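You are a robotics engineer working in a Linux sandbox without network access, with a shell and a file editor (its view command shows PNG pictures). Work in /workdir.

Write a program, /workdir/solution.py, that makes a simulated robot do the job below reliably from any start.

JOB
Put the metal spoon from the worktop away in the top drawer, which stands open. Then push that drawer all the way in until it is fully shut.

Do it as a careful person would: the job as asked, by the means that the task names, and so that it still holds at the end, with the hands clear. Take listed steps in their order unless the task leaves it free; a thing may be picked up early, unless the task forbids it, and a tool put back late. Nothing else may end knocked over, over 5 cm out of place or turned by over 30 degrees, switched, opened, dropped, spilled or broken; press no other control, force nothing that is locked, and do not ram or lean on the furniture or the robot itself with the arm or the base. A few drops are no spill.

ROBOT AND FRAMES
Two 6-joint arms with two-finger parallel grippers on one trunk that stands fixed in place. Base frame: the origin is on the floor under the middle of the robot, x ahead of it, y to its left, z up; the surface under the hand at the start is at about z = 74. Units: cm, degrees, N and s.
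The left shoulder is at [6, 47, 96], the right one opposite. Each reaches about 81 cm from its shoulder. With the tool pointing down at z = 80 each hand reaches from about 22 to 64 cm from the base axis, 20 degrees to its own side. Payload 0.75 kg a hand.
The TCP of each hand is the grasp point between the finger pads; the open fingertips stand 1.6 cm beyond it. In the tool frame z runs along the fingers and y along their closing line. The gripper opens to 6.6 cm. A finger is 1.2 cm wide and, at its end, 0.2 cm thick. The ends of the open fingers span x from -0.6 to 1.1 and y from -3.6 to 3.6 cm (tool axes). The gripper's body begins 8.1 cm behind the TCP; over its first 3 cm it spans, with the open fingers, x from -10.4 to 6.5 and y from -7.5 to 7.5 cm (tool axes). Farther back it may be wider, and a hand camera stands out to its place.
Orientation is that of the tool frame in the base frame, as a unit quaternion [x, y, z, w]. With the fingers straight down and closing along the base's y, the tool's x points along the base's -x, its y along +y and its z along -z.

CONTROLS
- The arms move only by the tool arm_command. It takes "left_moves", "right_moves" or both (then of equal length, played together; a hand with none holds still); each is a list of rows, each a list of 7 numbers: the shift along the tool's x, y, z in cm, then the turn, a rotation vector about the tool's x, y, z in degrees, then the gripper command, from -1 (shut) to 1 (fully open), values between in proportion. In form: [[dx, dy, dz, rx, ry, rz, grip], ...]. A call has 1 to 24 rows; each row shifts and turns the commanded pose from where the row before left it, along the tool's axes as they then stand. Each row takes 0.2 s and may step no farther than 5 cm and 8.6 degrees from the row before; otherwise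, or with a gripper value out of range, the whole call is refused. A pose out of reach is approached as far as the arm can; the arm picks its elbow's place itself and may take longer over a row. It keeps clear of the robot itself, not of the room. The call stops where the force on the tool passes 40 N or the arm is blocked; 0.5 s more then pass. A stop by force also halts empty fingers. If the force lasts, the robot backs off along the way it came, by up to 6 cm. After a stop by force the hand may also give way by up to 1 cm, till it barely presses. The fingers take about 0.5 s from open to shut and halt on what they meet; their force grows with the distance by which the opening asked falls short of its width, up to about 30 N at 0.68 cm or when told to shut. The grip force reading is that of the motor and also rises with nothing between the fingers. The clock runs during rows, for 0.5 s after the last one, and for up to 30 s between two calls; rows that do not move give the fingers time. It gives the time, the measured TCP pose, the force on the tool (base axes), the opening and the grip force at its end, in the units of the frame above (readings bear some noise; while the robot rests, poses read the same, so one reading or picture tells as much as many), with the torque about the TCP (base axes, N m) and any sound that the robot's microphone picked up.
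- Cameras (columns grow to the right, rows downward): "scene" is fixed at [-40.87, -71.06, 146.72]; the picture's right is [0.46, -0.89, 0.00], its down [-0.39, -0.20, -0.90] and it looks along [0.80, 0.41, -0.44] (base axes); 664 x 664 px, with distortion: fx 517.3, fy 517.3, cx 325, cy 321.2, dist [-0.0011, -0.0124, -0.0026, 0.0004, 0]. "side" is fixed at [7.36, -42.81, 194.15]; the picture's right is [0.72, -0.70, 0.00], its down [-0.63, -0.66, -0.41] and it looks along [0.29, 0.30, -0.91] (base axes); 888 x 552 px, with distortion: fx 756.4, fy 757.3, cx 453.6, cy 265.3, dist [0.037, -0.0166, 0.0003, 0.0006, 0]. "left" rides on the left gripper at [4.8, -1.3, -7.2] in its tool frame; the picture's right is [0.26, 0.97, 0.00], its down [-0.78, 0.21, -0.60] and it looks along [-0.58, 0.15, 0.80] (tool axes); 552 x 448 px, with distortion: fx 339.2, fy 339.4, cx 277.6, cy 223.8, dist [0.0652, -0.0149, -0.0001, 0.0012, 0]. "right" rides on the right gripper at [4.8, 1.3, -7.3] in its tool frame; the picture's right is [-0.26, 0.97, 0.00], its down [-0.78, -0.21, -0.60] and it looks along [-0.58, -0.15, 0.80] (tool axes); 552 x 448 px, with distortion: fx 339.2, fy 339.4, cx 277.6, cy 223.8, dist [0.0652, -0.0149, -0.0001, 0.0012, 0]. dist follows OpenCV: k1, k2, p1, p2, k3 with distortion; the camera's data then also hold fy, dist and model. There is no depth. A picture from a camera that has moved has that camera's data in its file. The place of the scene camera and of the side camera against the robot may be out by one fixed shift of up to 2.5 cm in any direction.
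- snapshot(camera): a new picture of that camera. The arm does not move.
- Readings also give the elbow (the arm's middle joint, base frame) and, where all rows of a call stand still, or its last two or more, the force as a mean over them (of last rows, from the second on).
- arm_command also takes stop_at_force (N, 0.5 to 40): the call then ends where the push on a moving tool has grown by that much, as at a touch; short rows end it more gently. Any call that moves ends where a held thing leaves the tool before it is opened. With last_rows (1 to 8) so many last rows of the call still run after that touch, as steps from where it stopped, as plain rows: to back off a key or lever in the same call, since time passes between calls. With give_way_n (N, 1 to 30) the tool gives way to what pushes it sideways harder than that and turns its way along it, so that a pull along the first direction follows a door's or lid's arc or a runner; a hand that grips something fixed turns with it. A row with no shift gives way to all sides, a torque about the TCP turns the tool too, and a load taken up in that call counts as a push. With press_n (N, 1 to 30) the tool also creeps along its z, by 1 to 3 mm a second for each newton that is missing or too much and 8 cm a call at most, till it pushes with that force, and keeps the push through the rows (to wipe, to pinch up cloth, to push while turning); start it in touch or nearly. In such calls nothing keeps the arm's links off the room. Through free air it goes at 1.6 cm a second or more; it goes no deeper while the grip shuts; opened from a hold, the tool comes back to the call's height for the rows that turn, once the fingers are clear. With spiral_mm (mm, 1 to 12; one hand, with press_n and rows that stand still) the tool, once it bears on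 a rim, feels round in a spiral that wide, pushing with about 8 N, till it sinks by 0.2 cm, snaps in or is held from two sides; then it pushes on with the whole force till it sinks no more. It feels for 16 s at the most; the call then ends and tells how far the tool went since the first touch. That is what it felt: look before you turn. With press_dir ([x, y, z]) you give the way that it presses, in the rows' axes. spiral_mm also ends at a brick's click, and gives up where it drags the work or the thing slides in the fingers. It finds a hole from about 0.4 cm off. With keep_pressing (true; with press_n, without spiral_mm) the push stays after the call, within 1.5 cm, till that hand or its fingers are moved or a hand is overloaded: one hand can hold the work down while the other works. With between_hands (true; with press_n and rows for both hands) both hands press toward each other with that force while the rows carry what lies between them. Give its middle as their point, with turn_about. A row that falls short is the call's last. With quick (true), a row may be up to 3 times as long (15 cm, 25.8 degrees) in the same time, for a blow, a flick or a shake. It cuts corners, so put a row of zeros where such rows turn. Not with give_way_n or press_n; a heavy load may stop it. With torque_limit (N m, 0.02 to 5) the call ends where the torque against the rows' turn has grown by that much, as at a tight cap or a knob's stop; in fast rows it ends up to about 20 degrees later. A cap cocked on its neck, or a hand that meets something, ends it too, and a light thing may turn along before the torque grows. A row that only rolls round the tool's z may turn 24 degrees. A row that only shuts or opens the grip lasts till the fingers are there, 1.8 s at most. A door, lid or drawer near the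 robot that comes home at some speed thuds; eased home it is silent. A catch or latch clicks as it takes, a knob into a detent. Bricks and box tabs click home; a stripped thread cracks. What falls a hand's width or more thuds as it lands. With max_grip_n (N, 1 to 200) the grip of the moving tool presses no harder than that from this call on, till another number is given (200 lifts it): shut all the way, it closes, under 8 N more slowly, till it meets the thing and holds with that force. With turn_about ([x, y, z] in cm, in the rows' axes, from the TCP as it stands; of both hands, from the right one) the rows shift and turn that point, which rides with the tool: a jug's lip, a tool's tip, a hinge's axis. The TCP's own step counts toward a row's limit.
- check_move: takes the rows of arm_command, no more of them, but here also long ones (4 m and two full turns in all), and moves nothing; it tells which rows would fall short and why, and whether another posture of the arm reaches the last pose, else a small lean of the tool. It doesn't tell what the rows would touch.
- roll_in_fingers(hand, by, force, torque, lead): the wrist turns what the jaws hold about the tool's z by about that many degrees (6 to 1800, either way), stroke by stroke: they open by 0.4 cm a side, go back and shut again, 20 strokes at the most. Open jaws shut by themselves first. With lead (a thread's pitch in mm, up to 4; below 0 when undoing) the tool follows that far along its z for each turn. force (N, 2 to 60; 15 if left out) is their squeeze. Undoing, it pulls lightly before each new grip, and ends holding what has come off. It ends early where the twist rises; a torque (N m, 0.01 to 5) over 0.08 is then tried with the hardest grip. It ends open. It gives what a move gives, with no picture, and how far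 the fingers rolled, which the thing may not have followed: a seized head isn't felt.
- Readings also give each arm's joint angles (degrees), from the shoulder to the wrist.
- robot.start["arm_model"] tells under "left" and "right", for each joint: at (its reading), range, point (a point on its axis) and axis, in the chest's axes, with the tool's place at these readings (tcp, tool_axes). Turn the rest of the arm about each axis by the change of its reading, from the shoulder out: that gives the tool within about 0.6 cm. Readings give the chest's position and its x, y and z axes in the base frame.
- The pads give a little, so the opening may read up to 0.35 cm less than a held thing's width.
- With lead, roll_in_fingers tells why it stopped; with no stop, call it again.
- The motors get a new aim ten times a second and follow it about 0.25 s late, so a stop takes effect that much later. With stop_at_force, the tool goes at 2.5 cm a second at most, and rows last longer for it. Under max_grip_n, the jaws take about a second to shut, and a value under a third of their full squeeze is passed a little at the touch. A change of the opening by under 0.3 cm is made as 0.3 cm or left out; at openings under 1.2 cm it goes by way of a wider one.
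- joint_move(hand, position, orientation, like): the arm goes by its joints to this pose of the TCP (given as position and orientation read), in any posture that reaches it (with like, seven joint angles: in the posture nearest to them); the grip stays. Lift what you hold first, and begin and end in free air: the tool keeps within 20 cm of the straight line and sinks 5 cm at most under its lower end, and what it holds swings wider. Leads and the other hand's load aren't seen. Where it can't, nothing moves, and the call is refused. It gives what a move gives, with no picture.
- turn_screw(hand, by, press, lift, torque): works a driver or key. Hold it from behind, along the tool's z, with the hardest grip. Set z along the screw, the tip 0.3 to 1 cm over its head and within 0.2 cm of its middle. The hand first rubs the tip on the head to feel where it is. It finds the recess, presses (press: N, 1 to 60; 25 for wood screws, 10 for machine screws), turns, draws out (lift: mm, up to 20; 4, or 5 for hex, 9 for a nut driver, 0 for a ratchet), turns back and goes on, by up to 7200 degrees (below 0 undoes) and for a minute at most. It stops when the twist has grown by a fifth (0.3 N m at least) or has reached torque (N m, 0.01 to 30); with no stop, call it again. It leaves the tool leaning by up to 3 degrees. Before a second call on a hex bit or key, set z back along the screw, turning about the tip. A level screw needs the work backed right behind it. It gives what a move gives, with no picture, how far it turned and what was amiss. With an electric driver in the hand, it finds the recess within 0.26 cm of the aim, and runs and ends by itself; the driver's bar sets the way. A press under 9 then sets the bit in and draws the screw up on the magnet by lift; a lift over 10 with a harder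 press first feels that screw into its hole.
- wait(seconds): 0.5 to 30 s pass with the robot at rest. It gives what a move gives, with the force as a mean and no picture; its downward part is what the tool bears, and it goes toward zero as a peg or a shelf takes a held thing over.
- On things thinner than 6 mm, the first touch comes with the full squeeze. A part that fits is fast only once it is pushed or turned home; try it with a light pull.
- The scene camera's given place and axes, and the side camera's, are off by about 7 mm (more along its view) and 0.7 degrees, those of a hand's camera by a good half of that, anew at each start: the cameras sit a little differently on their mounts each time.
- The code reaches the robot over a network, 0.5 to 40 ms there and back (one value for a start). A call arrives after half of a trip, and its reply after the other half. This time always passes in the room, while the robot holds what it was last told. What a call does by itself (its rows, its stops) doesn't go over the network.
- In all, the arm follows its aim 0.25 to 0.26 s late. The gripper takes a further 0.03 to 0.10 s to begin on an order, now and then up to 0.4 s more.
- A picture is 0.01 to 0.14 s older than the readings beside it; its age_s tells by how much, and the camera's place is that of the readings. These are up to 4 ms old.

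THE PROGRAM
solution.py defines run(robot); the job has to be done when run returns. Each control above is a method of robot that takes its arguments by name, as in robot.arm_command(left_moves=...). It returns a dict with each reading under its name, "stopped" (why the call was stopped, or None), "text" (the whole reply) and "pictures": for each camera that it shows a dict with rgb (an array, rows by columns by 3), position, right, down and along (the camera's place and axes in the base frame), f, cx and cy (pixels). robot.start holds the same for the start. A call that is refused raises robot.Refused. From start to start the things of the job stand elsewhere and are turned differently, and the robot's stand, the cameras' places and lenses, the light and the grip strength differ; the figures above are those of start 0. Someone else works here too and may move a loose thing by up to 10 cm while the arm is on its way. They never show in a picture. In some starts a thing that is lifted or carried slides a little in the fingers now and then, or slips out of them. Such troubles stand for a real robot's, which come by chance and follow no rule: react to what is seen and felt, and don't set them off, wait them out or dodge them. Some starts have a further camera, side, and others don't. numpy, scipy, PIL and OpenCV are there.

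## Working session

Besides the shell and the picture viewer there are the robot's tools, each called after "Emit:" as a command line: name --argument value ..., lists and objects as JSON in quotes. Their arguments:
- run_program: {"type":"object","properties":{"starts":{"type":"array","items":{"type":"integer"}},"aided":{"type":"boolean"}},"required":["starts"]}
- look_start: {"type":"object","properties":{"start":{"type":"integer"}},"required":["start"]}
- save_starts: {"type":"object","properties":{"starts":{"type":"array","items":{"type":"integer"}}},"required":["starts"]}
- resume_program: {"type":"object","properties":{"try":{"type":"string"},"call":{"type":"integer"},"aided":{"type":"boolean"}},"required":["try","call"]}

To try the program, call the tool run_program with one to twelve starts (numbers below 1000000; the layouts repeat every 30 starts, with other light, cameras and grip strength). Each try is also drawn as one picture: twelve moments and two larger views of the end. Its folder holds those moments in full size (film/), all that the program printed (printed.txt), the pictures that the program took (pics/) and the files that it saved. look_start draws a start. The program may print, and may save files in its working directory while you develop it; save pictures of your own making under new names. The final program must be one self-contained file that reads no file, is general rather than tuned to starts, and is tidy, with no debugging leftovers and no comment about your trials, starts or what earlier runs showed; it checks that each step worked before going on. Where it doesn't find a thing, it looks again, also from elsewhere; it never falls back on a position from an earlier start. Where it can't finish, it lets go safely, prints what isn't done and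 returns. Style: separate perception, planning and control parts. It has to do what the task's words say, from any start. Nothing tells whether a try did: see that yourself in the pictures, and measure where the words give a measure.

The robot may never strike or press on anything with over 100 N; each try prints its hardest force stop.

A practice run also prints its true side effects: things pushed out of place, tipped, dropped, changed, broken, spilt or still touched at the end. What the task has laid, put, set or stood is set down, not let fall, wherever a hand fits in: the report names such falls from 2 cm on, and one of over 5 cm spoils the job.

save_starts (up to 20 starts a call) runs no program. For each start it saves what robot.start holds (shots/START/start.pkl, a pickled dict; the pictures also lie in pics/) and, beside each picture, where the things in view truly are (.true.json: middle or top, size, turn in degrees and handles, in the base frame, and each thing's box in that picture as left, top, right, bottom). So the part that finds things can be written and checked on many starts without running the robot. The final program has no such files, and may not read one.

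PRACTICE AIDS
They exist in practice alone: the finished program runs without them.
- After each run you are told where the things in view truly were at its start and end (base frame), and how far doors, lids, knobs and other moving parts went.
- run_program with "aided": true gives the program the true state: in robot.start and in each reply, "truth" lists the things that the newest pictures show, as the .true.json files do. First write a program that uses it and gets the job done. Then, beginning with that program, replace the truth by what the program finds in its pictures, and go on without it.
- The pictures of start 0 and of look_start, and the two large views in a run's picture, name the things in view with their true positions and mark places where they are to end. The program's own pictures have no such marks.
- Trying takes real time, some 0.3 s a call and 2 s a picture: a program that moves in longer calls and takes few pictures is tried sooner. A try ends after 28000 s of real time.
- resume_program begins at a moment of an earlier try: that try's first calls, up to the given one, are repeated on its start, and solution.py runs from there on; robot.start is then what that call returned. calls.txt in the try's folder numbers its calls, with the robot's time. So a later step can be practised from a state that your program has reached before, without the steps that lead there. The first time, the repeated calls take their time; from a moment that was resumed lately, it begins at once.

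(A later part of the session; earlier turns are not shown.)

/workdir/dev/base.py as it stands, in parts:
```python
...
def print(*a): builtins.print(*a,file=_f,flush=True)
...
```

```bash
cd /workdir && ls runs/008_start64 && for s in 63 64 69; do echo == $s; cut -c1-230 runs/008_start$s/trace.txt; done
```

```text
calls.txt
film
film.png
log.pkl
pics
printed.txt
solution.py
trace.txt
== 63
locate_unit.move             t=2.4 p=[23.89, 28.84, 112.07] h=-45 ln=1 F=[  8. -10.   8.] w=6.59 q7=0 dr=32.0 sp=[52.2, -36.3, 91.9],-133.0,0 
locate_unit.travel.move      t=4.6 p=[29.85, -23.17, 119.03] h=45 ln=1 F=[-11. -11. -16.] w=6.59 q7=0 dr=32.0 sp=[52.2, -36.3, 91.9],-133.0,0 
    [4] find_unit [ 59.28 -15.99   0.  ] -45.8 32.0 support=1496 ratio=0.76
    [5] find_spoon [ 53.03 -39.84  91.  ] -136 score=0.52
approach.travel.move         t=12.2 p=[53.12, -32.54, 110.65] h=-104 ln=12 F=[-21.  -5. -11.] w=6.59 q7=121 dr=32.0 sp=[52.2, -36.3, 91.9],-133.0,0 
approach.travel.move         t=13.7 p=[57.91, -34.67, 108.78] h=-134 ln=15 F=[-24.  -5. -11.] w=6.59 q7=149 dr=32.0 sp=[52.2, -36.3, 91.9],-133.0,0 
    [6] find_spoon [ 52.4  -35.05  91.  ] -140 score=0.79
pick_up.approach.move        t=16.0 p=[55.24, -33.09, 101.68] h=-141 ln=1 F=[ 2. -0.  4.] w=6.59 q7=156 dr=32.0 sp=[52.2, -36.3, 91.9],-133.0,0 
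    [7] find_spoon [ 51.72 -35.91  91.  ] -142 score=0.76
pick_up.approach.move        t=18.6 p=[50.67, -36.15, 94.76] h=-141 ln=2 F=[21.  6.  1.] w=4.3 q7=155 dr=32.0 sp=[51.5, -43.7, 91.9],-132.0,17 
    [8] find_spoon None
travel.rise.move             t=20.8 p=[50.44, -36.46, 99.99] h=-142 ln=1 F=[ 0. -0. -9.] w=4.3 q7=155 dr=32.0 sp=[51.5, -43.7, 91.9],-132.0,17 
look_at.travel.move          t=25.9 p=[38.85, -39.05, 118.32] h=13 ln=1 F=[ 0.  0. -9.] w=6.59 q7=0 dr=32.0 sp=[51.5, -43.7, 91.9],-132.0,17 
    [9] find_spoon [ 51.77 -45.55  91.  ] -140 score=0.80
approach.travel.move         t=31.9 p=[56.61, -40.94, 110.37] h=-139 ln=12 F=[-24.  -2. -13.] w=6.59 q7=146 dr=32.0 sp=[51.5, -43.7, 91.9],-132.0,17 
    [10] find_spoon [ 51.27 -43.06  91.  ] -139 score=0.82
pick_up.approach.move        t=34.5 p=[53.96, -41.22, 100.23] h=-140 ln=1 F=[18.  1.  6.] w=6.59 q7=147 dr=32.0 sp=[51.5, -43.7, 91.9],-132.0,17 
    [11] find_spoon [ 51.06 -43.72  91.  ] -140 score=0.76
pick_up.approach.move        t=37.0 p=[50.39, -44.33, 96.02] h=-140 ln=1 F=[21.  2.  2.] w=4.3 q7=143 dr=32.0 sp=[51.5, -43.7, 91.9],-132.0,17 
    [12] find_spoon [ 51.03 -44.29  91.  ] -139 score=0.64
pick_up.press                t=39.8 p=[50.46, -44.36, 94.57] h=-140 ln=0 F=[10.  2.  4.] w=4.3 q7=143 dr=32.0 sp=[51.5, -43.7, 91.9],-132.0,17 
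pick_up.press                t=41.9 p=[50.4, -44.37, 92.85] h=-140 ln=1 F=[3. 1. 7.] w=4.3 q7=143 dr=32.0 sp=[51.5, -43.7, 91.9],-132.0,17 
pick_up.press                t=44.0 p=[50.48, -44.39, 92.59] h=-140 ln=2 F=[-2.  0.  7.] w=4.26 q7=143 dr=32.0 sp=[51.5, -43.7, 91.9],-132.0,17 
pick_up.press                t=46.2 p=[50.49, -44.39, 92.59] h=-140 ln=2 F=[-2.  0.  8.] w=4.26 q7=143 dr=32.0 sp=[51.5, -43.7, 91.9],-132.0,17 
    [13] find_spoon [ 51.06 -44.34  91.  ] -139 score=0.58
pick_up.ease                 t=47.7 p=[50.45, -44.37, 92.61] h=-140 ln=2 F=[-10.   0.   1.] w=4.31 q7=143 dr=32.0 sp=[51.5, -43.7, 91.9],-132.0,17 
pick_up.set_opening          t=49.0 p=[50.42, -44.44, 92.59] h=-140 ln=1 F=[ 4. -1.  8.] w=0.34 q7=143 dr=32.0 sp=[51.4, -43.6, 91.9],-132.0,17 
pick_up.rise.move            t=50.8 p=[50.2, -44.39, 98.48] h=-140 ln=3 F=[-0. -1. -9.] w=0.34 q7=143 dr=32.0 sp=[51.1, -43.5, 97.7],-131.0,14 
lay_in_drawer.move           t=56.1 p=[53.69, -32.42, 102.14] h=23 ln=2 F=[-23.  -8. -10.] w=0.34 q7=-6 dr=32.0 sp=[52.5, -33.0, 101.4],33.0,18 
lay_in_drawer.move           t=59.5 p=[44.47, -12.22, 101.21] h=44 ln=2 F=[-20. -18.  -9.] w=0.34 q7=-2 dr=32.0 sp=[43.6, -13.3, 100.4],54.0,17 
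lay_in_drawer.move           t=62.6 p=[44.3, -11.79, 82.68] h=44 ln=0 F=[3. 4. 6.] w=0.34 q7=-2 dr=32.0 sp=[43.4, -13.0, 81.9],53.0,19 
lay_in_drawer.set_down.press t=64.8 p=[44.34, -11.76, 80.2] h=44 ln=0 F=[4. 3. 6.] w=0.34 q7=-2 dr=32.0 sp=[43.5, -12.9, 79.5],53.0,19 
lay_in_drawer.set_down.press t=66.9 p=[44.42, -11.72, 78.39] h=44 ln=1 F=[-0.  1. 13.] w=0.34 q7=-2 dr=32.0 sp=[43.5, -12.9, 77.7],53.0,19 
lay_in_drawer.set_down.press t=69.0 p=[44.42, -11.7, 78.38] h=44 ln=1 F=[4. 5. 9.] w=0.34 q7=-2 dr=32.0 sp=[43.6, -12.9, 77.7],53.0,18 
lay_in_drawer.set_down.ease  t=69.8 p=[44.42, -11.7, 78.38] h=44 ln=1 F=[3. 4. 7.] w=0.34 q7=-2 dr=32.0 sp=[43.6, -12.9, 77.7],53.0,18 
lay_in_drawer.set_down.set_opening t=71.1 p=[44.0, -11.36, 78.37] h=45 ln=0 F=[6. 9. 8.] w=2.95 q7=-2 dr=31.76 sp=[43.5, -12.9, 77.6],53.0,4 
travel.rise.move             t=74.6 p=[44.21, -11.8, 98.48] h=44 ln=2 F=[-6. -5. -9.] w=3.04 q7=-1 dr=31.76 sp=[43.5, -12.9, 77.6],53.0,4 
look_at.travel.move          t=76.2 p=[35.59, -19.32, 104.35] h=43 ln=0 F=[14. 12.  7.] w=6.59 q7=-0 dr=31.76 sp=[43.5, -12.9, 77.6],53.0,4 
    [14] find_spoon [ 44.53 -14.4   76.8 ] 47 score=0.62
shut_drawer.travel.move      t=80.4 p=[24.37, -1.1, 83.84] h=44 ln=25 F=[1. 5. 4.] w=0.0 q7=39 dr=31.76 sp=[43.5, -12.9, 77.6],53.0,4 
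shut_drawer.move             t=85.8 p=[39.04, -16.85, 82.19] h=45 ln=49 F=[-1.  6.  2.] w=0.0 q7=42 dr=15.48 sp=[55.1, -24.4, 77.6],53.0,4 
shut_drawer.move             t=88.6 p=[46.22, -24.01, 82.28] h=44 ln=65 F=[-2.  5.  3.] w=0.0 q7=48 dr=5.14 sp=[62.4, -31.7, 77.6],53.0,4 
shut_drawer.press            t=90.7 p=[46.63, -24.43, 82.26] h=45 ln=65 F=[-0. 10.  3.] w=0.0 q7=48 dr=4.53 sp=[62.8, -32.2, 77.6],53.0,4 
shut_drawer.press            t=92.9 p=[47.04, -24.82, 82.22] h=45 ln=65 F=[0. 8. 3.] w=0.0 q7=48 dr=3.96 sp=[63.2, -32.6, 77.6],53.0,4 
shut_drawer.press            t=95.0 p=[47.38, -25.21, 82.18] h=45 ln=65 F=[ 2. 10.  2.] w=0.0 q7=48 dr=3.44 sp=[63.6, -32.9, 77.6],53.0,4 
shut_drawer.press            t=97.1 p=[47.7, -25.57, 82.1] h=45 ln=65 F=[ 2. 11.  1.] w=0.0 q7=48 dr=2.97 sp=[63.9, -33.3, 77.6],53.0,4 
shut_drawer.press            t=99.3 p=[48.05, -25.93, 82.05] h=45 ln=65 F=[ 2. 11. -0.] w=0.0 q7=48 dr=2.47 sp=[64.3, -33.6, 77.6],53.0,4 
shut_drawer.press            t=101.4 p=[48.43, -26.39, 81.99] h=45 ln=65 F=[ 3. 10.  0.] w=0.0 q7=48 dr=1.88 sp=[64.7, -34.0, 77.6],53.0,4 
shut_drawer.press            t=103.6 p=[49.6, -27.9, 81.87] h=44 ln=65 F=[2. 9. 0.] w=0.0 q7=47 dr=-0.0 sp=[66.3, -35.6, 77.7],53.0,17  heard: click
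shut_drawer.press            t=105.7 p=[49.64, -27.88, 81.82] h=44 ln=65 F=[-4.  7.  2.] w=0.0 q7=47 dr=-0.0 sp=[66.3, -35.6, 77.7],53.0,17 
shut_drawer.move             t=107.4 p=[42.4, -21.06, 81.11] h=44 ln=59 F=[-0. -4. -8.] w=0.0 q7=44 dr=-0.0 sp=[66.3, -35.6, 77.7],53.0,17 
shut_drawer.move             t=111.8 p=[30.95, -8.56, 104.65] h=-26 ln=0 F=[-1. -1. -9.] w=0.0 q7=83 dr=-0.0 sp=[66.3, -35.6, 77.7],53.0,17 
== 64
locate_unit.move             t=2.4 p=[23.77, 29.31, 111.82] h=-45 ln=1 F=[ 8. -8.  8.] w=6.59 q7=0 dr=32.0 sp=[42.7, -46.5, 91.9],10.0,0 
locate_unit.travel.move      t=4.5 p=[29.97, -23.23, 119.09] h=44 ln=0 F=[-11. -12. -16.] w=6.59 q7=0 dr=32.0 sp=[42.7, -46.5, 91.9],10.0,0 
    [4] find_unit [ 58.36 -16.36   0.  ] -45.2 32.0 support=1962 ratio=0.83
    [5] find_spoon None
    [6] find_spoon None
look_at.travel.move          t=9.9 p=[30.8, -54.76, 117.52] h=-18 ln=1 F=[ -9.   4. -10.] w=6.59 q7=-0 dr=32.0 sp=[42.7, -46.5, 91.9],10.0,0 
    [7] find_spoon None
look_at.travel.move          t=11.9 p=[32.18, -45.76, 118.04] h=3 ln=0 F=[-11.  -1. -14.] w=6.59 q7=-0 dr=32.0 sp=[42.7, -46.5, 91.9],10.0,0 
    [8] find_spoon [ 42.82 -46.17  91.  ] 11 score=0.78
approach.travel.move         t=13.9 p=[35.98, -47.33, 109.56] h=11 ln=1 F=[2. 1. 7.] w=6.59 q7=-11 dr=32.0 sp=[42.7, -46.5, 91.9],10.0,0 
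    [9] find_spoon [ 42.7 -46.4  91. ] 10 score=0.73
pick_up.approach.move        t=16.5 p=[40.06, -47.13, 100.99] h=10 ln=0 F=[ 4. -1.  7.] w=6.59 q7=-11 dr=32.0 sp=[42.7, -46.5, 91.9],10.0,0 
    [10] find_spoon [ 42.45 -46.46  91.  ] 9 score=0.79
pick_up.approach.move        t=18.8 p=[42.96, -46.09, 95.95] h=9 ln=1 F=[-15.  -2.  -2.] w=4.29 q7=-7 dr=32.0 sp=[47.6, -43.9, 91.9],11.0,2 
    [11] find_spoon None
travel.rise.move             t=20.8 p=[43.07, -46.04, 99.37] h=8 ln=1 F=[-3.  0. -9.] w=4.29 q7=-7 dr=32.0 sp=[47.6, -43.9, 91.9],11.0,4 
look_at.travel.move          t=22.9 p=[31.81, -46.33, 118.35] h=2 ln=1 F=[-1. -1. -9.] w=6.59 q7=-0 dr=32.0 sp=[47.6, -43.9, 91.9],11.0,4 
    [12] find_spoon [ 47.83 -43.99  91.  ] 11 score=0.71
approach.travel.move         t=25.2 p=[40.72, -45.37, 110.44] h=10 ln=2 F=[ 4. -1.  8.] w=6.59 q7=-7 dr=32.0 sp=[47.6, -43.9, 91.9],11.0,4 
    [13] find_spoon [ 47.59 -43.74  91.  ] 12 score=0.68
pick_up.approach.move        t=27.8 p=[44.78, -44.33, 100.85] h=13 ln=0 F=[4. 0. 7.] w=6.59 q7=-9 dr=32.0 sp=[47.6, -43.9, 91.9],11.0,4 
    [14] find_spoon [ 47.13 -44.01  91.  ] 12 score=0.72
pick_up.approach.move        t=30.0 p=[47.59, -43.94, 96.04] h=13 ln=1 F=[-17.  -2.  -4.] w=4.29 q7=-9 dr=32.0 sp=[47.6, -43.9, 91.9],11.0,4 
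    [15] find_spoon [ 47.67 -43.88  91.  ] 11 score=0.69
pick_up.approach.move        t=31.4 p=[48.59, -43.68, 96.45] h=11 ln=0 F=[-18.  -3.  -5.] w=4.29 q7=-7 dr=32.0 sp=[47.6, -43.9, 91.9],11.0,4 
    [16] find_spoon [ 48.44 -43.59  91.  ] 10 score=0.67
pick_up.approach.move        t=32.8 p=[49.58, -43.37, 96.49] h=10 ln=0 F=[-18.  -2.  -5.] w=4.29 q7=-6 dr=32.0 sp=[47.6, -43.9, 91.9],11.0,4 
    [17] find_spoon [ 48.01 -43.71  91.  ] 11 score=0.63
pick_up.approach.move        t=34.1 p=[49.5, -43.32, 96.27] h=10 ln=0 F=[11.  1.  5.] w=4.29 q7=-6 dr=32.0 sp=[47.6, -43.9, 91.9],11.0,4 
    [18] find_spoon [ 48.06 -43.74  91.  ] 10 score=0.62
pick_up.press                t=36.9 p=[49.44, -43.35, 94.47] h=10 ln=1 F=[0. 0. 3.] w=4.29 q7=-6 dr=32.0 sp=[47.6, -43.9, 91.9],11.0,4 
pick_up.press                t=39.0 p=[49.52, -43.38, 92.59] h=10 ln=1 F=[ 9.  0. 19.] w=4.29 q7=-6 dr=32.0 sp=[47.6, -43.9, 91.9],11.0,4 
pick_up.press                t=41.2 p=[49.51, -43.38, 92.59] h=10 ln=1 F=[ 5.  0. 16.] w=4.29 q7=-6 dr=32.0 sp=[47.6, -43.9, 91.9],11.0,4 
    [19] find_spoon [ 48.22 -43.69  91.  ] 11 score=0.61
pick_up.ease                 t=42.7 p=[49.5, -43.38, 92.6] h=10 ln=1 F=[-3.  0.  6.] w=4.29 q7=-6 dr=32.0 sp=[47.6, -43.9, 91.9],11.0,4 
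pick_up.set_opening          t=44.0 p=[49.45, -43.23, 92.61] h=11 ln=1 F=[-4.  1.  4.] w=0.26 q7=-6 dr=32.0 sp=[47.6, -43.7, 91.9],11.0,6 
pick_up.rise.move            t=45.8 p=[49.21, -43.37, 98.31] h=10 ln=3 F=[-2. -0. -9.] w=0.26 q7=-6 dr=32.0 sp=[47.3, -43.8, 97.7],11.0,7 
lay_in_drawer.move           t=49.9 p=[43.31, -12.89, 100.8] h=45 ln=2 F=[-19. -18. -11.] w=0.26 q7=-2 dr=32.0 sp=[42.1, -14.4, 100.2],45.0,5 
lay_in_drawer.move           t=53.1 p=[43.86, -12.18, 82.88] h=45 ln=1 F=[4. 5. 5.] w=0.26 q7=-2 dr=32.0 sp=[42.5, -13.6, 82.3],45.0,5 
lay_in_drawer.set_down.press t=55.2 p=[43.9, -12.16, 80.47] h=45 ln=1 F=[4. 5. 6.] w=0.26 q7=-2 dr=32.0 sp=[42.6, -13.5, 79.9],45.0,5 
lay_in_drawer.set_down.press t=57.4 p=[43.91, -12.23, 78.22] h=45 ln=1 F=[ 5.  3. 10.] w=0.26 q7=-2 dr=32.0 sp=[42.5, -13.6, 77.6],45.0,4 
lay_in_drawer.set_down.press t=59.5 p=[43.91, -12.23, 78.22] h=45 ln=1 F=[4. 4. 9.] w=0.26 q7=-2 dr=32.0 sp=[42.5, -13.6, 77.6],45.0,4 
lay_in_drawer.set_down.ease  t=60.3 p=[43.91, -12.23, 78.22] h=45 ln=1 F=[-1. -1.  6.] w=0.26 q7=-2 dr=32.0 sp=[42.5, -13.6, 77.6],45.0,4 
lay_in_drawer.set_down.set_opening t=62.0 p=[43.95, -12.27, 78.24] h=45 ln=1 F=[6. 5. 1.] w=2.98 q7=-2 dr=32.01 sp=[42.6, -13.6, 77.6],45.0,0 
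travel.rise.move             t=65.6 p=[43.83, -12.2, 98.93] h=45 ln=2 F=[-11.  -9.  -8.] w=2.98 q7=-2 dr=32.01 sp=[42.6, -13.6, 77.6],45.0,0 
look_at.travel.move          t=67.1 p=[35.28, -20.28, 103.89] h=43 ln=0 F=[13. 13.  6.] w=6.56 q7=-1 dr=32.01 sp=[42.6, -13.6, 77.6],45.0,0 
    [20] find_spoon [ 42.27 -14.05  76.8 ] 44 score=0.52
shut_drawer.travel.move      t=71.3 p=[23.57, -1.96, 83.92] h=45 ln=25 F=[2. 6. 5.] w=0.0 q7=40 dr=32.01 sp=[42.6, -13.6, 77.6],45.0,0 
shut_drawer.move             t=76.7 p=[38.13, -17.34, 82.15] h=45 ln=49 F=[0. 6. 2.] w=0.0 q7=43 dr=16.35 sp=[53.7, -24.7, 77.6],45.0,0 
shut_drawer.move             t=79.4 p=[45.24, -24.53, 82.13] h=45 ln=64 F=[-3.  4.  5.] w=0.0 q7=49 dr=6.03 sp=[61.0, -32.0, 77.6],45.0,0 
shut_drawer.press            t=81.6 p=[45.76, -25.05, 82.11] h=45 ln=65 F=[-1.  7.  4.] w=0.0 q7=49 dr=5.28 sp=[61.5, -32.5, 77.6],45.0,0 
shut_drawer.press            t=83.7 p=[46.24, -25.53, 82.11] h=45 ln=65 F=[1. 9. 4.] w=0.0 q7=49 dr=4.61 sp=[62.0, -33.0, 77.6],45.0,0 
shut_drawer.press            t=85.9 p=[46.59, -25.88, 82.06] h=45 ln=65 F=[-2.  6.  4.] w=0.0 q7=49 dr=4.11 sp=[62.3, -33.3, 77.6],45.0,0 
shut_drawer.press            t=88.0 p=[47.0, -26.28, 82.03] h=45 ln=65 F=[ 1. 11.  1.] w=0.0 q7=49 dr=3.52 sp=[62.7, -33.7, 77.6],45.0,0 
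shut_drawer.press            t=90.2 p=[47.35, -26.62, 81.98] h=45 ln=65 F=[ 2. 10.  2.] w=0.0 q7=49 dr=3.02 sp=[63.1, -34.1, 77.6],45.0,0 
shut_drawer.press            t=92.3 p=[47.68, -26.96, 81.95] h=45 ln=65 F=[ 2. 10.  1.] w=0.0 q7=49 dr=2.56 sp=[63.4, -34.4, 77.6],45.0,0 
shut_drawer.press            t=94.5 p=[48.12, -27.38, 81.94] h=45 ln=65 F=[0. 7. 2.] w=0.0 q7=48 dr=1.94 sp=[63.8, -34.9, 77.6],45.0,0 
shut_drawer.press            t=96.6 p=[49.14, -28.73, 81.87] h=44 ln=65 F=[4. 5. 0.] w=0.0 q7=48 dr=0.0 sp=[65.5, -36.5, 77.7],45.0,17  heard: click
shut_drawer.press            t=98.8 p=[49.41, -28.83, 81.8] h=45 ln=65 F=[-5.  6.  3.] w=0.0 q7=48 dr=-0.0 sp=[65.5, -36.5, 77.7],45.0,17 
shut_drawer.press            t=100.9 p=[49.42, -28.83, 81.8] h=45 ln=65 F=[-6.  5.  4.] w=0.0 q7=48 dr=-0.0 sp=[65.5, -36.5, 77.7],45.0,17 
shut_drawer.move             t=102.7 p=[42.1, -22.26, 81.26] h=45 ln=60 F=[-2. -5. -7.] w=0.0 q7=47 dr=-0.0 sp=[65.5, -36.5, 77.7],45.0,17 
shut_drawer.move             t=107.1 p=[29.41, -9.24, 104.45] h=-24 ln=1 F=[ -4.  -2. -10.] w=0.0 q7=83 dr=-0.0 sp=[65.5, -36.5, 77.7],45.0,17 
== 69
locate_unit.move             t=2.4 p=[23.98, 29.29, 112.12] h=-45 ln=1 F=[ 6. -8.  5.] w=6.6 q7=-1 dr=32.0 sp=[58.1, -33.5, 91.9],96.0,0 
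locate_unit.travel.move      t=6.8 p=[30.11, -22.93, 118.43] h=45 ln=1 F=[ -9. -10. -14.] w=6.6 q7=0 dr=32.0 sp=[58.1, -33.5, 91.9],96.0,0 
    [4] find_unit [ 62.79 -13.22   0.  ] -45.8 31.5 support=1482 ratio=0.84
    [5] find_spoon None
    [6] find_spoon [ 62.24 -33.16  91.  ] 94 score=0.52
approach.travel.move         t=13.2 p=[62.79, -39.6, 108.75] h=95 ln=24 F=[-6. -1.  0.] w=6.6 q7=-87 dr=32.0 sp=[58.1, -33.5, 91.9],96.0,0 
    [7] find_spoon None
look_at.travel.move          t=17.5 p=[43.38, -42.37, 117.08] h=8 ln=0 F=[19.  2. 12.] w=6.6 q7=-1 dr=32.0 sp=[58.1, -33.5, 91.9],96.0,0 
    [8] find_spoon None
    [9] find_spoon None
    [10] find_spoon None
look_at.travel.move          t=21.1 p=[31.47, -51.65, 118.21] h=-11 ln=1 F=[12. -1.  8.] w=6.6 q7=0 dr=32.0 sp=[58.1, -33.5, 91.9],96.0,0 
    [11] find_spoon None
look_at.travel.move          t=22.9 p=[35.57, -42.97, 118.37] h=7 ln=1 F=[-11.  -2. -13.] w=6.6 q7=1 dr=32.0 sp=[58.1, -33.5, 91.9],96.0,0 
    [12] find_spoon None
look_at.travel.move          t=25.2 p=[38.32, -60.38, 118.01] h=-22 ln=1 F=[-13.   6. -14.] w=6.6 q7=-1 dr=32.0 sp=[58.1, -33.5, 91.9],96.0,0 
    [13] find_spoon None
look_at.travel.move          t=26.9 p=[42.88, -52.06, 117.9] h=-8 ln=0 F=[-17.   3. -14.] w=6.6 q7=0 dr=32.0 sp=[58.1, -33.5, 91.9],96.0,0 
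    [14] find_spoon None
look_at.travel.move          t=29.4 p=[41.4, -35.78, 117.68] h=17 ln=0 F=[-14.  -5. -14.] w=6.6 q7=0 dr=32.0 sp=[58.1, -33.5, 91.9],96.0,0 
    [15] find_spoon [ 57.41 -33.52  91.  ] 97 score=0.68
approach.travel.move         t=33.4 p=[58.18, -40.32, 109.15] h=97 ln=14 F=[-22.  -2. -10.] w=6.6 q7=-90 dr=32.0 sp=[58.1, -33.5, 91.9],96.0,0 
    [16] find_spoon [ 57.81 -34.13  91.  ] 96 score=0.72
pick_up.approach.move        t=35.6 p=[58.35, -37.34, 101.24] h=96 ln=4 F=[-20.  -4.  -6.] w=6.6 q7=-86 dr=32.0 sp=[58.1, -33.5, 91.9],96.0,0 
    [17] find_spoon [ 58.03 -33.94  91.  ] 96 score=0.70
pick_up.approach.move        t=38.0 p=[58.05, -33.0, 96.39] h=97 ln=0 F=[-26.  -7.  -6.] w=4.3 q7=-82 dr=32.0 sp=[58.1, -33.5, 91.9],96.0,0 
    [18] find_spoon [ 58.04 -33.05  91.  ] 96 score=0.56
pick_up.approach.move        t=39.5 p=[57.93, -31.95, 96.27] h=96 ln=0 F=[-4. -2. -0.] w=4.3 q7=-80 dr=32.0 sp=[58.1, -33.5, 91.9],96.0,0 
    [19] find_spoon [ 58.02 -33.02  91.  ] 96 score=0.50
pick_up.press                t=42.2 p=[58.0, -31.88, 94.34] h=96 ln=0 F=[5. 2. 6.] w=4.3 q7=-80 dr=32.0 sp=[58.1, -33.5, 91.9],96.0,0 
pick_up.press                t=44.4 p=[58.03, -31.88, 92.65] h=96 ln=1 F=[16.  3. 18.] w=4.36 q7=-80 dr=32.0 sp=[58.1, -33.5, 91.9],96.0,0 
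pick_up.press                t=46.5 p=[58.02, -31.88, 92.65] h=96 ln=1 F=[-2. -2.  9.] w=4.35 q7=-80 dr=32.0 sp=[58.1, -33.5, 91.9],96.0,0 
    [20] find_spoon [ 58.17 -33.13  91.  ] 96 score=0.51
pick_up.ease                 t=48.0 p=[57.99, -31.86, 92.66] h=96 ln=1 F=[-19.  -6.  -1.] w=4.27 q7=-80 dr=32.0 sp=[58.1, -33.5, 91.9],96.0,0 
pick_up.set_opening          t=49.3 p=[57.97, -31.86, 92.62] h=96 ln=0 F=[-6. -0.  3.] w=0.28 q7=-80 dr=32.0 sp=[58.1, -33.5, 91.9],96.0,1 
pick_up.rise.move            t=51.0 p=[57.92, -31.92, 97.8] h=96 ln=2 F=[ 4.  1. -6.] w=0.35 q7=-80 dr=32.0 sp=[58.1, -33.3, 98.1],94.0,41 
lay_in_drawer.move           t=55.5 p=[47.92, -9.44, 101.65] h=45 ln=12 F=[-20. -18.  -9.] w=0.33 q7=-2 dr=32.0 sp=[47.2, -9.7, 101.9],41.0,47 
lay_in_drawer.move           t=58.7 p=[48.25, -9.15, 83.46] h=44 ln=1 F=[-17. -15.   8.] w=0.34 q7=-2 dr=32.0 sp=[47.5, -9.5, 83.6],42.0,48 
lay_in_drawer.set_down.press t=60.8 p=[48.26, -9.14, 83.27] h=44 ln=1 F=[-11. -10.   9.] w=0.34 q7=-2 dr=32.0 sp=[47.5, -9.5, 83.3],42.0,46 
lay_in_drawer.set_down.press t=62.9 p=[48.25, -9.15, 83.2] h=44 ln=1 F=[-7. -7.  9.] w=0.34 q7=-2 dr=32.0 sp=[47.5, -9.5, 83.2],42.0,45 
lay_in_drawer.set_down.press t=65.0 p=[46.4, -10.88, 78.86] h=44 ln=1 F=[18. 16. -3.] w=0.28 q7=-2 dr=32.0 sp=[45.7, -11.2, 78.6],43.0,10 
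lay_in_drawer.set_down.press t=67.2 p=[46.91, -10.46, 78.34] h=44 ln=1 F=[2. 1. 9.] w=0.28 q7=-2 dr=32.0 sp=[46.2, -10.8, 78.0],43.0,6 
lay_in_drawer.set_down.press t=69.3 p=[46.92, -10.46, 78.33] h=44 ln=1 F=[-4. -3. 12.] w=0.28 q7=-2 dr=32.0 sp=[46.2, -10.8, 78.0],43.0,6 
lay_in_drawer.set_down.ease  t=70.0 p=[46.91, -10.46, 78.33] h=44 ln=1 F=[10.  8. 10.] w=0.27 q7=-2 dr=32.0 sp=[46.2, -10.8, 78.0],43.0,6 
lay_in_drawer.set_down.set_opening t=72.2 p=[46.99, -10.53, 78.36] h=44 ln=1 F=[-4. -5.  0.] w=2.98 q7=-2 dr=32.18 sp=[46.1, -10.8, 77.6],43.0,4 
travel.rise.move             t=75.9 p=[47.01, -10.53, 97.85] h=44 ln=4 F=[19. 18.  2.] w=2.98 q7=-2 dr=32.18 sp=[46.1, -10.8, 77.6],43.0,4 
look_at.travel.move          t=77.4 p=[38.28, -18.43, 104.24] h=42 ln=1 F=[14. 12.  4.] w=6.58 q7=-0 dr=32.18 sp=[46.1, -10.8, 77.6],43.0,4 
    [21] find_spoon [ 44.88 -11.47  76.8 ] 43 score=0.64
shut_drawer.travel.move      t=81.5 p=[28.15, 0.69, 83.9] h=44 ln=26 F=[ -4. -14.   3.] w=0.0 q7=33 dr=32.18 sp=[46.1, -10.8, 77.6],43.0,4 
shut_drawer.move             t=86.9 p=[42.62, -13.83, 82.05] h=45 ln=49 F=[-0.  4.  2.] w=0.0 q7=35 dr=16.16 sp=[57.4, -22.1, 77.6],43.0,4 
shut_drawer.move             t=89.6 p=[49.57, -20.87, 82.12] h=44 ln=64 F=[0. 8. 2.] w=0.0 q7=40 dr=6.05 sp=[64.6, -29.3, 77.6],43.0,4 
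shut_drawer.press            t=91.7 p=[50.04, -21.41, 82.13] h=44 ln=64 F=[1. 9. 2.] w=0.0 q7=40 dr=5.33 sp=[65.1, -29.8, 77.6],43.0,4 
shut_drawer.press            t=93.8 p=[50.49, -21.85, 82.11] h=44 ln=64 F=[1. 9. 2.] w=0.0 q7=40 dr=4.69 sp=[65.6, -30.2, 77.6],43.0,4 
shut_drawer.press            t=95.9 p=[50.95, -22.31, 82.06] h=44 ln=64 F=[1. 9. 4.] w=0.0 q7=40 dr=4.05 sp=[66.0, -30.7, 77.6],43.0,4 
shut_drawer.press            t=98.1 p=[51.31, -22.69, 82.0] h=44 ln=64 F=[2. 9. 2.] w=0.0 q7=40 dr=3.54 sp=[66.4, -31.0, 77.6],43.0,4 
shut_drawer.press            t=100.2 p=[51.67, -23.03, 81.95] h=45 ln=65 F=[ 4. 11.  1.] w=0.0 q7=40 dr=3.01 sp=[66.7, -31.4, 77.6],43.0,4 
shut_drawer.press            t=102.3 p=[52.04, -23.45, 81.91] h=45 ln=65 F=[ 3. 10.  2.] w=0.0 q7=40 dr=2.47 sp=[67.1, -31.8, 77.6],43.0,4 
shut_drawer.press            t=104.4 p=[52.44, -23.83, 81.86] h=45 ln=65 F=[ 3. 10.  0.] w=0.0 q7=40 dr=1.92 sp=[67.5, -32.2, 77.6],43.0,4 
shut_drawer.press            t=106.5 p=[53.57, -25.43, 81.71] h=44 ln=64 F=[1. 6. 0.] w=0.0 q7=39 dr=-0.0 sp=[69.1, -33.8, 77.7],43.0,17  heard: click
shut_drawer.press            t=108.7 p=[53.63, -25.37, 81.65] h=44 ln=64 F=[-0.  8.  1.] w=0.0 q7=39 dr=-0.0 sp=[69.1, -33.8, 77.7],43.0,17 
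shut_drawer.move             t=110.4 p=[46.49, -18.8, 81.17] h=44 ln=60 F=[-1. -2. -8.] w=0.0 q7=38 dr=-0.0 sp=[69.1, -33.8, 77.7],43.0,17 
shut_drawer.move             t=115.1 p=[34.25, -5.73, 105.4] h=-26 ln=1 F=[-5. -7. -9.] w=0.0 q7=81 dr=-0.0 sp=[69.1, -33.8, 77.7],43.0,17 
```

```bash
cd /workdir && cat dev/showrun.py dev/ts.py dev/data.py dev/mod.py; python dev/showrun.py 008_start69 5,6,7,8,11,12,13,14,15 3
```

```text
from data import *
sel=sys.argv[2].split(',') if len(sys.argv)>2 and sys.argv[2]!='all' else None
ims=[];lab=[]
for name,c,p,r,th in items(sys.argv[1],sel,('right','left','scene','side')):
    ims.append(p['rgb'][...,::-1].copy()); lab.append(name[4:]+' '+c)
cols=int(sys.argv[3]) if len(sys.argv)>3 else 6
mont(ims,'/workdir/v/a.png',cols,min(552,1900//cols),lab)
from data import *
from mod import S
import time
tags=sys.argv[1].split(','); pat=sys.argv[2] if len(sys.argv)>2 else '0*'
if len(sys.argv)>3: exec(sys.argv[3],S.__dict__)
ims=[];lab=[];rows=[];res={}
_pol=S.polish; got=[]
def pol(em,pose):
    best=[-9,None]; lk=em.likeness
    def spy(l,P):
        s=lk(l,P)
        if s.max()>best[0]: best[:]=s.max(),P[s.argmax()]
        return s
    em.likeness=spy; r=_pol(em,pose); del em.likeness; got.append((r,best[1],em)); return r
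S.polish=pol
for name,c,p,r,th in items(pat,tags=tags):
    if 'spoon' not in th: continue
    sp=th['spoon']; g=np.array(sp['centre']); z=76.8 if g[2]<85 else 91; tag=name.split()[1]
    v=S.View(c,p,r); un=S.Unit(cabinet_origin(th)-0.3*U,-45,32); t=time.time(); got.clear()
    S.find_spoon(v,un,S.at_height(g if tag!='survey' else r['right_position']+8*S.normalised(v.axes[2]*[1,1,0]),z),{'survey':28,'placed':28,'low':14,'touch':14}.get(tag,22),0)
    t=time.time()-t; f=sorted(got,key=lambda a:-a[0].score)
    if not f: continue
    em=f[0][2]
    ok=[np.hypot(*(s.middle-g)[:2])<7 and abs(S.wrap(s.heading-sp['yaw']))<16 for s,_,_ in f]
    G=[s for s,o in zip(f,ok) if o]; B=[s for s,o in zip(f,ok) if not o]
    good=G[0][0].score if G else 0; bad=B[0][0].score if B else 0
    P3=lambda q:v.project(np.column_stack([em.flattened(q[None],S.OUTLINE)[0],np.full(len(S.OUTLINE),em.corner[2])]))
    px=P3(np.array([*g[:2],sp['yaw'],0,0,0])); vis=((px>0)&(px<v.rgb.shape[1::-1])).all(1); vis[vis]=v.unhidden[px[vis,1].astype(int),px[vis,0].astype(int)]
    vis=vis.mean()>(0.65 if tag in('low','touch','mid') else 0.9)
    e=[*(S.level_axes(sp['yaw'])@(G[0][0].middle-g))[:2],S.wrap(G[0][0].heading-sp['yaw']),*G[0][1][3:]] if G and vis else [np.nan]*6
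    rows.append((good if vis else 9,bad,t,*e)); res.setdefault(tag,[]).append(rows[-1])
    im=v.rgb[...,::-1].copy(); im[~v.unhidden]=im[~v.unhidden]//2+np.uint8([60,0,60])
    for L,col in ((B,(0,0,255)),(G,(0,255,0))):
        for s in L[:1]:
            for a in P3(s[1]): cv2.circle(im,tuple(np.rint(a).astype(int).tolist()),2,col,-1)
    ims.append(cv2.resize(im,(400,325),interpolation=cv2.INTER_AREA)); lab.append(f'{name} {good:.2f} {bad:.2f}')
for t,a in res.items():
    a=np.array(a); print(t,len(a),np.sort(a[:,0])[:6],np.median(a[:,0][a[:,0]<9]).round(2),np.sort(a[:,1])[-4:],'t',a[:,2].mean().round(2),'err',np.nanmean(a[:,3:],0),np.nanstd(a[:,3:],0),'maxalong',np.nanmax(abs(a[:,3])).round(1))
A=np.array(rows); order=list(np.argsort(A[:,0])[:10])+list(np.argsort(-A[:,1])[:5])
mont([ims[i] for i in order],'/workdir/v/a.png',5,400,[lab[i][2:] for i in order])
from util import *
import os
def items(pattern='00[4-9]*',tags=None,cams=('right',)):
    for d in sorted(glob.glob(f'/workdir/runs/{pattern}/log.pkl')):
        log=pickle.load(open(d,'rb')); run=d.split('/')[-2]
        for i,(tag,r,P) in enumerate(log):
            tag=tag[5:]
            for c,p in P.items():
                th={t['name']:t for t in r.get('truth',[])}
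                if tag=='look_again':
                    z=r['right_position'][2]; z-=76.8 if z<91.5 else 91
                    tag='touch' if z<3 else 'low' if z<7.5 else 'mid' if z<13 else 'hover'
                if tag=='look_at': tag='placed' if r['right_position'][2]<110 else 'survey'
                if (tags is None or tag in tags or str(i) in tags) and c in cams:
                    if p['rgb'].ndim<3: p={**p,'rgb':cv2.imdecode(p['rgb'],1)}
                    yield f'{run[:3]}_{run[9:]}.{i} {tag}',c,p,r,th
import glob,types,os
os.environ['OMP_NUM_THREADS']='1'
S=types.ModuleType('S'); import sys; sys.modules['S']=S
exec(compile(''.join(open(f).read() for f in sorted(glob.glob('/workdir/src/*.py'))),'src','exec'),S.__dict__)
```

View /workdir/v/a.png

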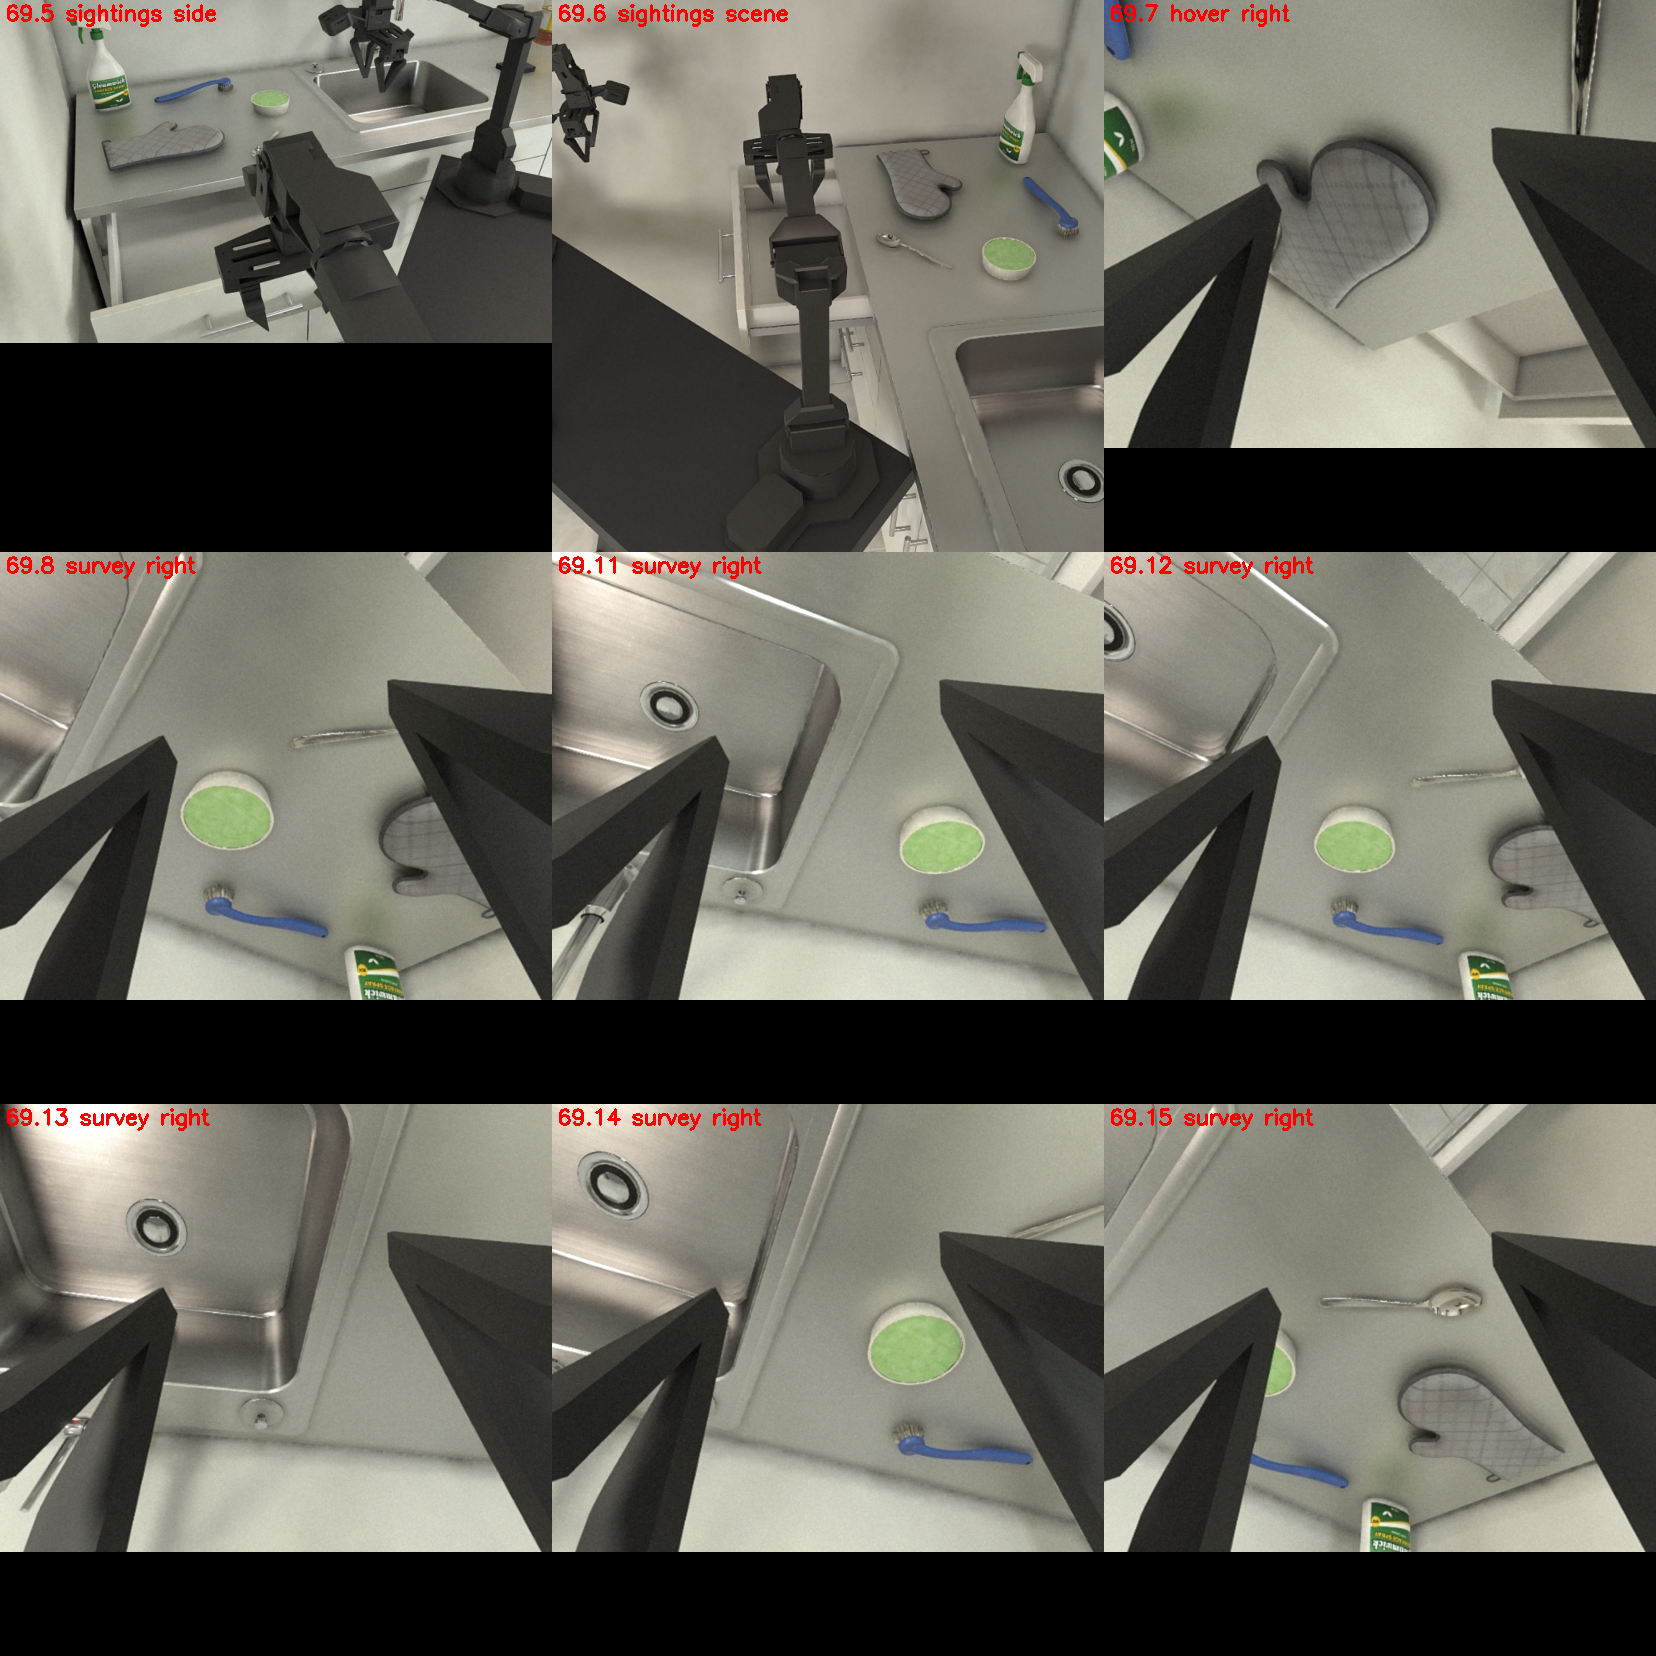

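```bash
cd /workdir && cat > dev/grips.py <<'E'
import glob,re,sys,numpy as np
rows=[]
for f in sorted(glob.glob(f'/workdir/runs/{sys.argv[1]}/trace.txt')):
    L=open(f).read().split('\n')
    def P(l):
        m=re.search(r'p=(\[.*?\]) h=(-?\d+).* w=([\d.]+).*sp=(\[.*?\]),(-?[\d.]+),(-?[\d.]+)',l)
        return m and (np.array(eval(m[1])),float(m[2]),float(m[3]),np.array(eval(m[4])),float(m[5]),float(m[6]))
    for i,l in enumerate(L):
        if l.startswith('pick_up.set_opening') and P(l):
            p,h,w,sp,yaw,t=P(l); a=np.radians(yaw)
            x=(p-sp)[:2]@[np.cos(a),np.sin(a)]
            nxt=[P(k) for k in L[i+1:] if k.startswith(('pick_up.rise','lay_in_drawer.move')) and P(k)][:3]
            rows.append((x,f.split('/')[-2],w,t,[(n[2],n[5]) for n in nxt]))
for r in sorted(rows): print(f'{r[0]:.1f}',*r[1:])
E
python dev/grips.py '00*'
```

```text
0.0 008_start67 0.54 17.0 [(0.54, 15.0), (0.54, 9.0), (0.54, 10.0)]
0.5 008_start60 0.46 3.0 [(0.46, 6.0), (0.46, 1.0), (0.46, 1.0)]
1.0 008_start71 0.39 6.0 [(0.39, 3.0), (0.39, 3.0), (0.39, 4.0)]
1.0 008_start70 0.38 14.0 [(0.38, 12.0), (0.38, 15.0), (0.38, 14.0)]
1.0 007_start23 0.4 0.0 [(0.38, 3.0), (0.38, 17.0), (0.38, 17.0)]
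1.1 008_start65 0.36 19.0 [(0.36, 20.0), (0.36, 19.0), (0.36, 20.0)]
1.2 007_start42 0.38 9.0 [(0.38, 7.0), (0.38, 10.0), (0.38, 10.0)]
1.2 008_start62 0.34 2.0 [(0.34, 56.0), (0.34, 58.0), (0.34, 46.0)]
1.3 008_start63 0.34 17.0 [(0.34, 14.0), (0.34, 18.0), (0.34, 17.0)]
1.6 008_start68 0.31 0.0 [(0.31, 4.0), (0.31, 4.0), (0.31, 4.0)]
1.6 008_start69 0.28 1.0 [(0.35, 41.0), (0.33, 47.0), (0.34, 48.0)]
1.8 008_start61 0.25 18.0 [(0.25, 18.0), (0.25, 20.0), (0.25, 25.0)]
1.8 007_start2 0.27 19.0 [(0.27, 22.0), (0.27, 19.0), (0.27, 20.0)]
1.8 007_start0 0.3 7.0 [(0.3, 10.0), (0.3, 4.0), (0.3, 4.0)]
1.9 007_start57 0.27 14.0 [(0.36, 32.0), (0.36, 28.0), (0.36, 28.0)]
1.9 008_start64 0.26 6.0 [(0.26, 7.0), (0.26, 5.0), (0.26, 5.0)]
2.0 008_start66 0.28 1.0 [(0.28, 2.0), (0.28, 1.0), (0.28, 2.0)]
2.3 007_start34 0.26 10.0 [(0.26, 10.0), (0.26, 11.0), (0.26, 9.0)]
```

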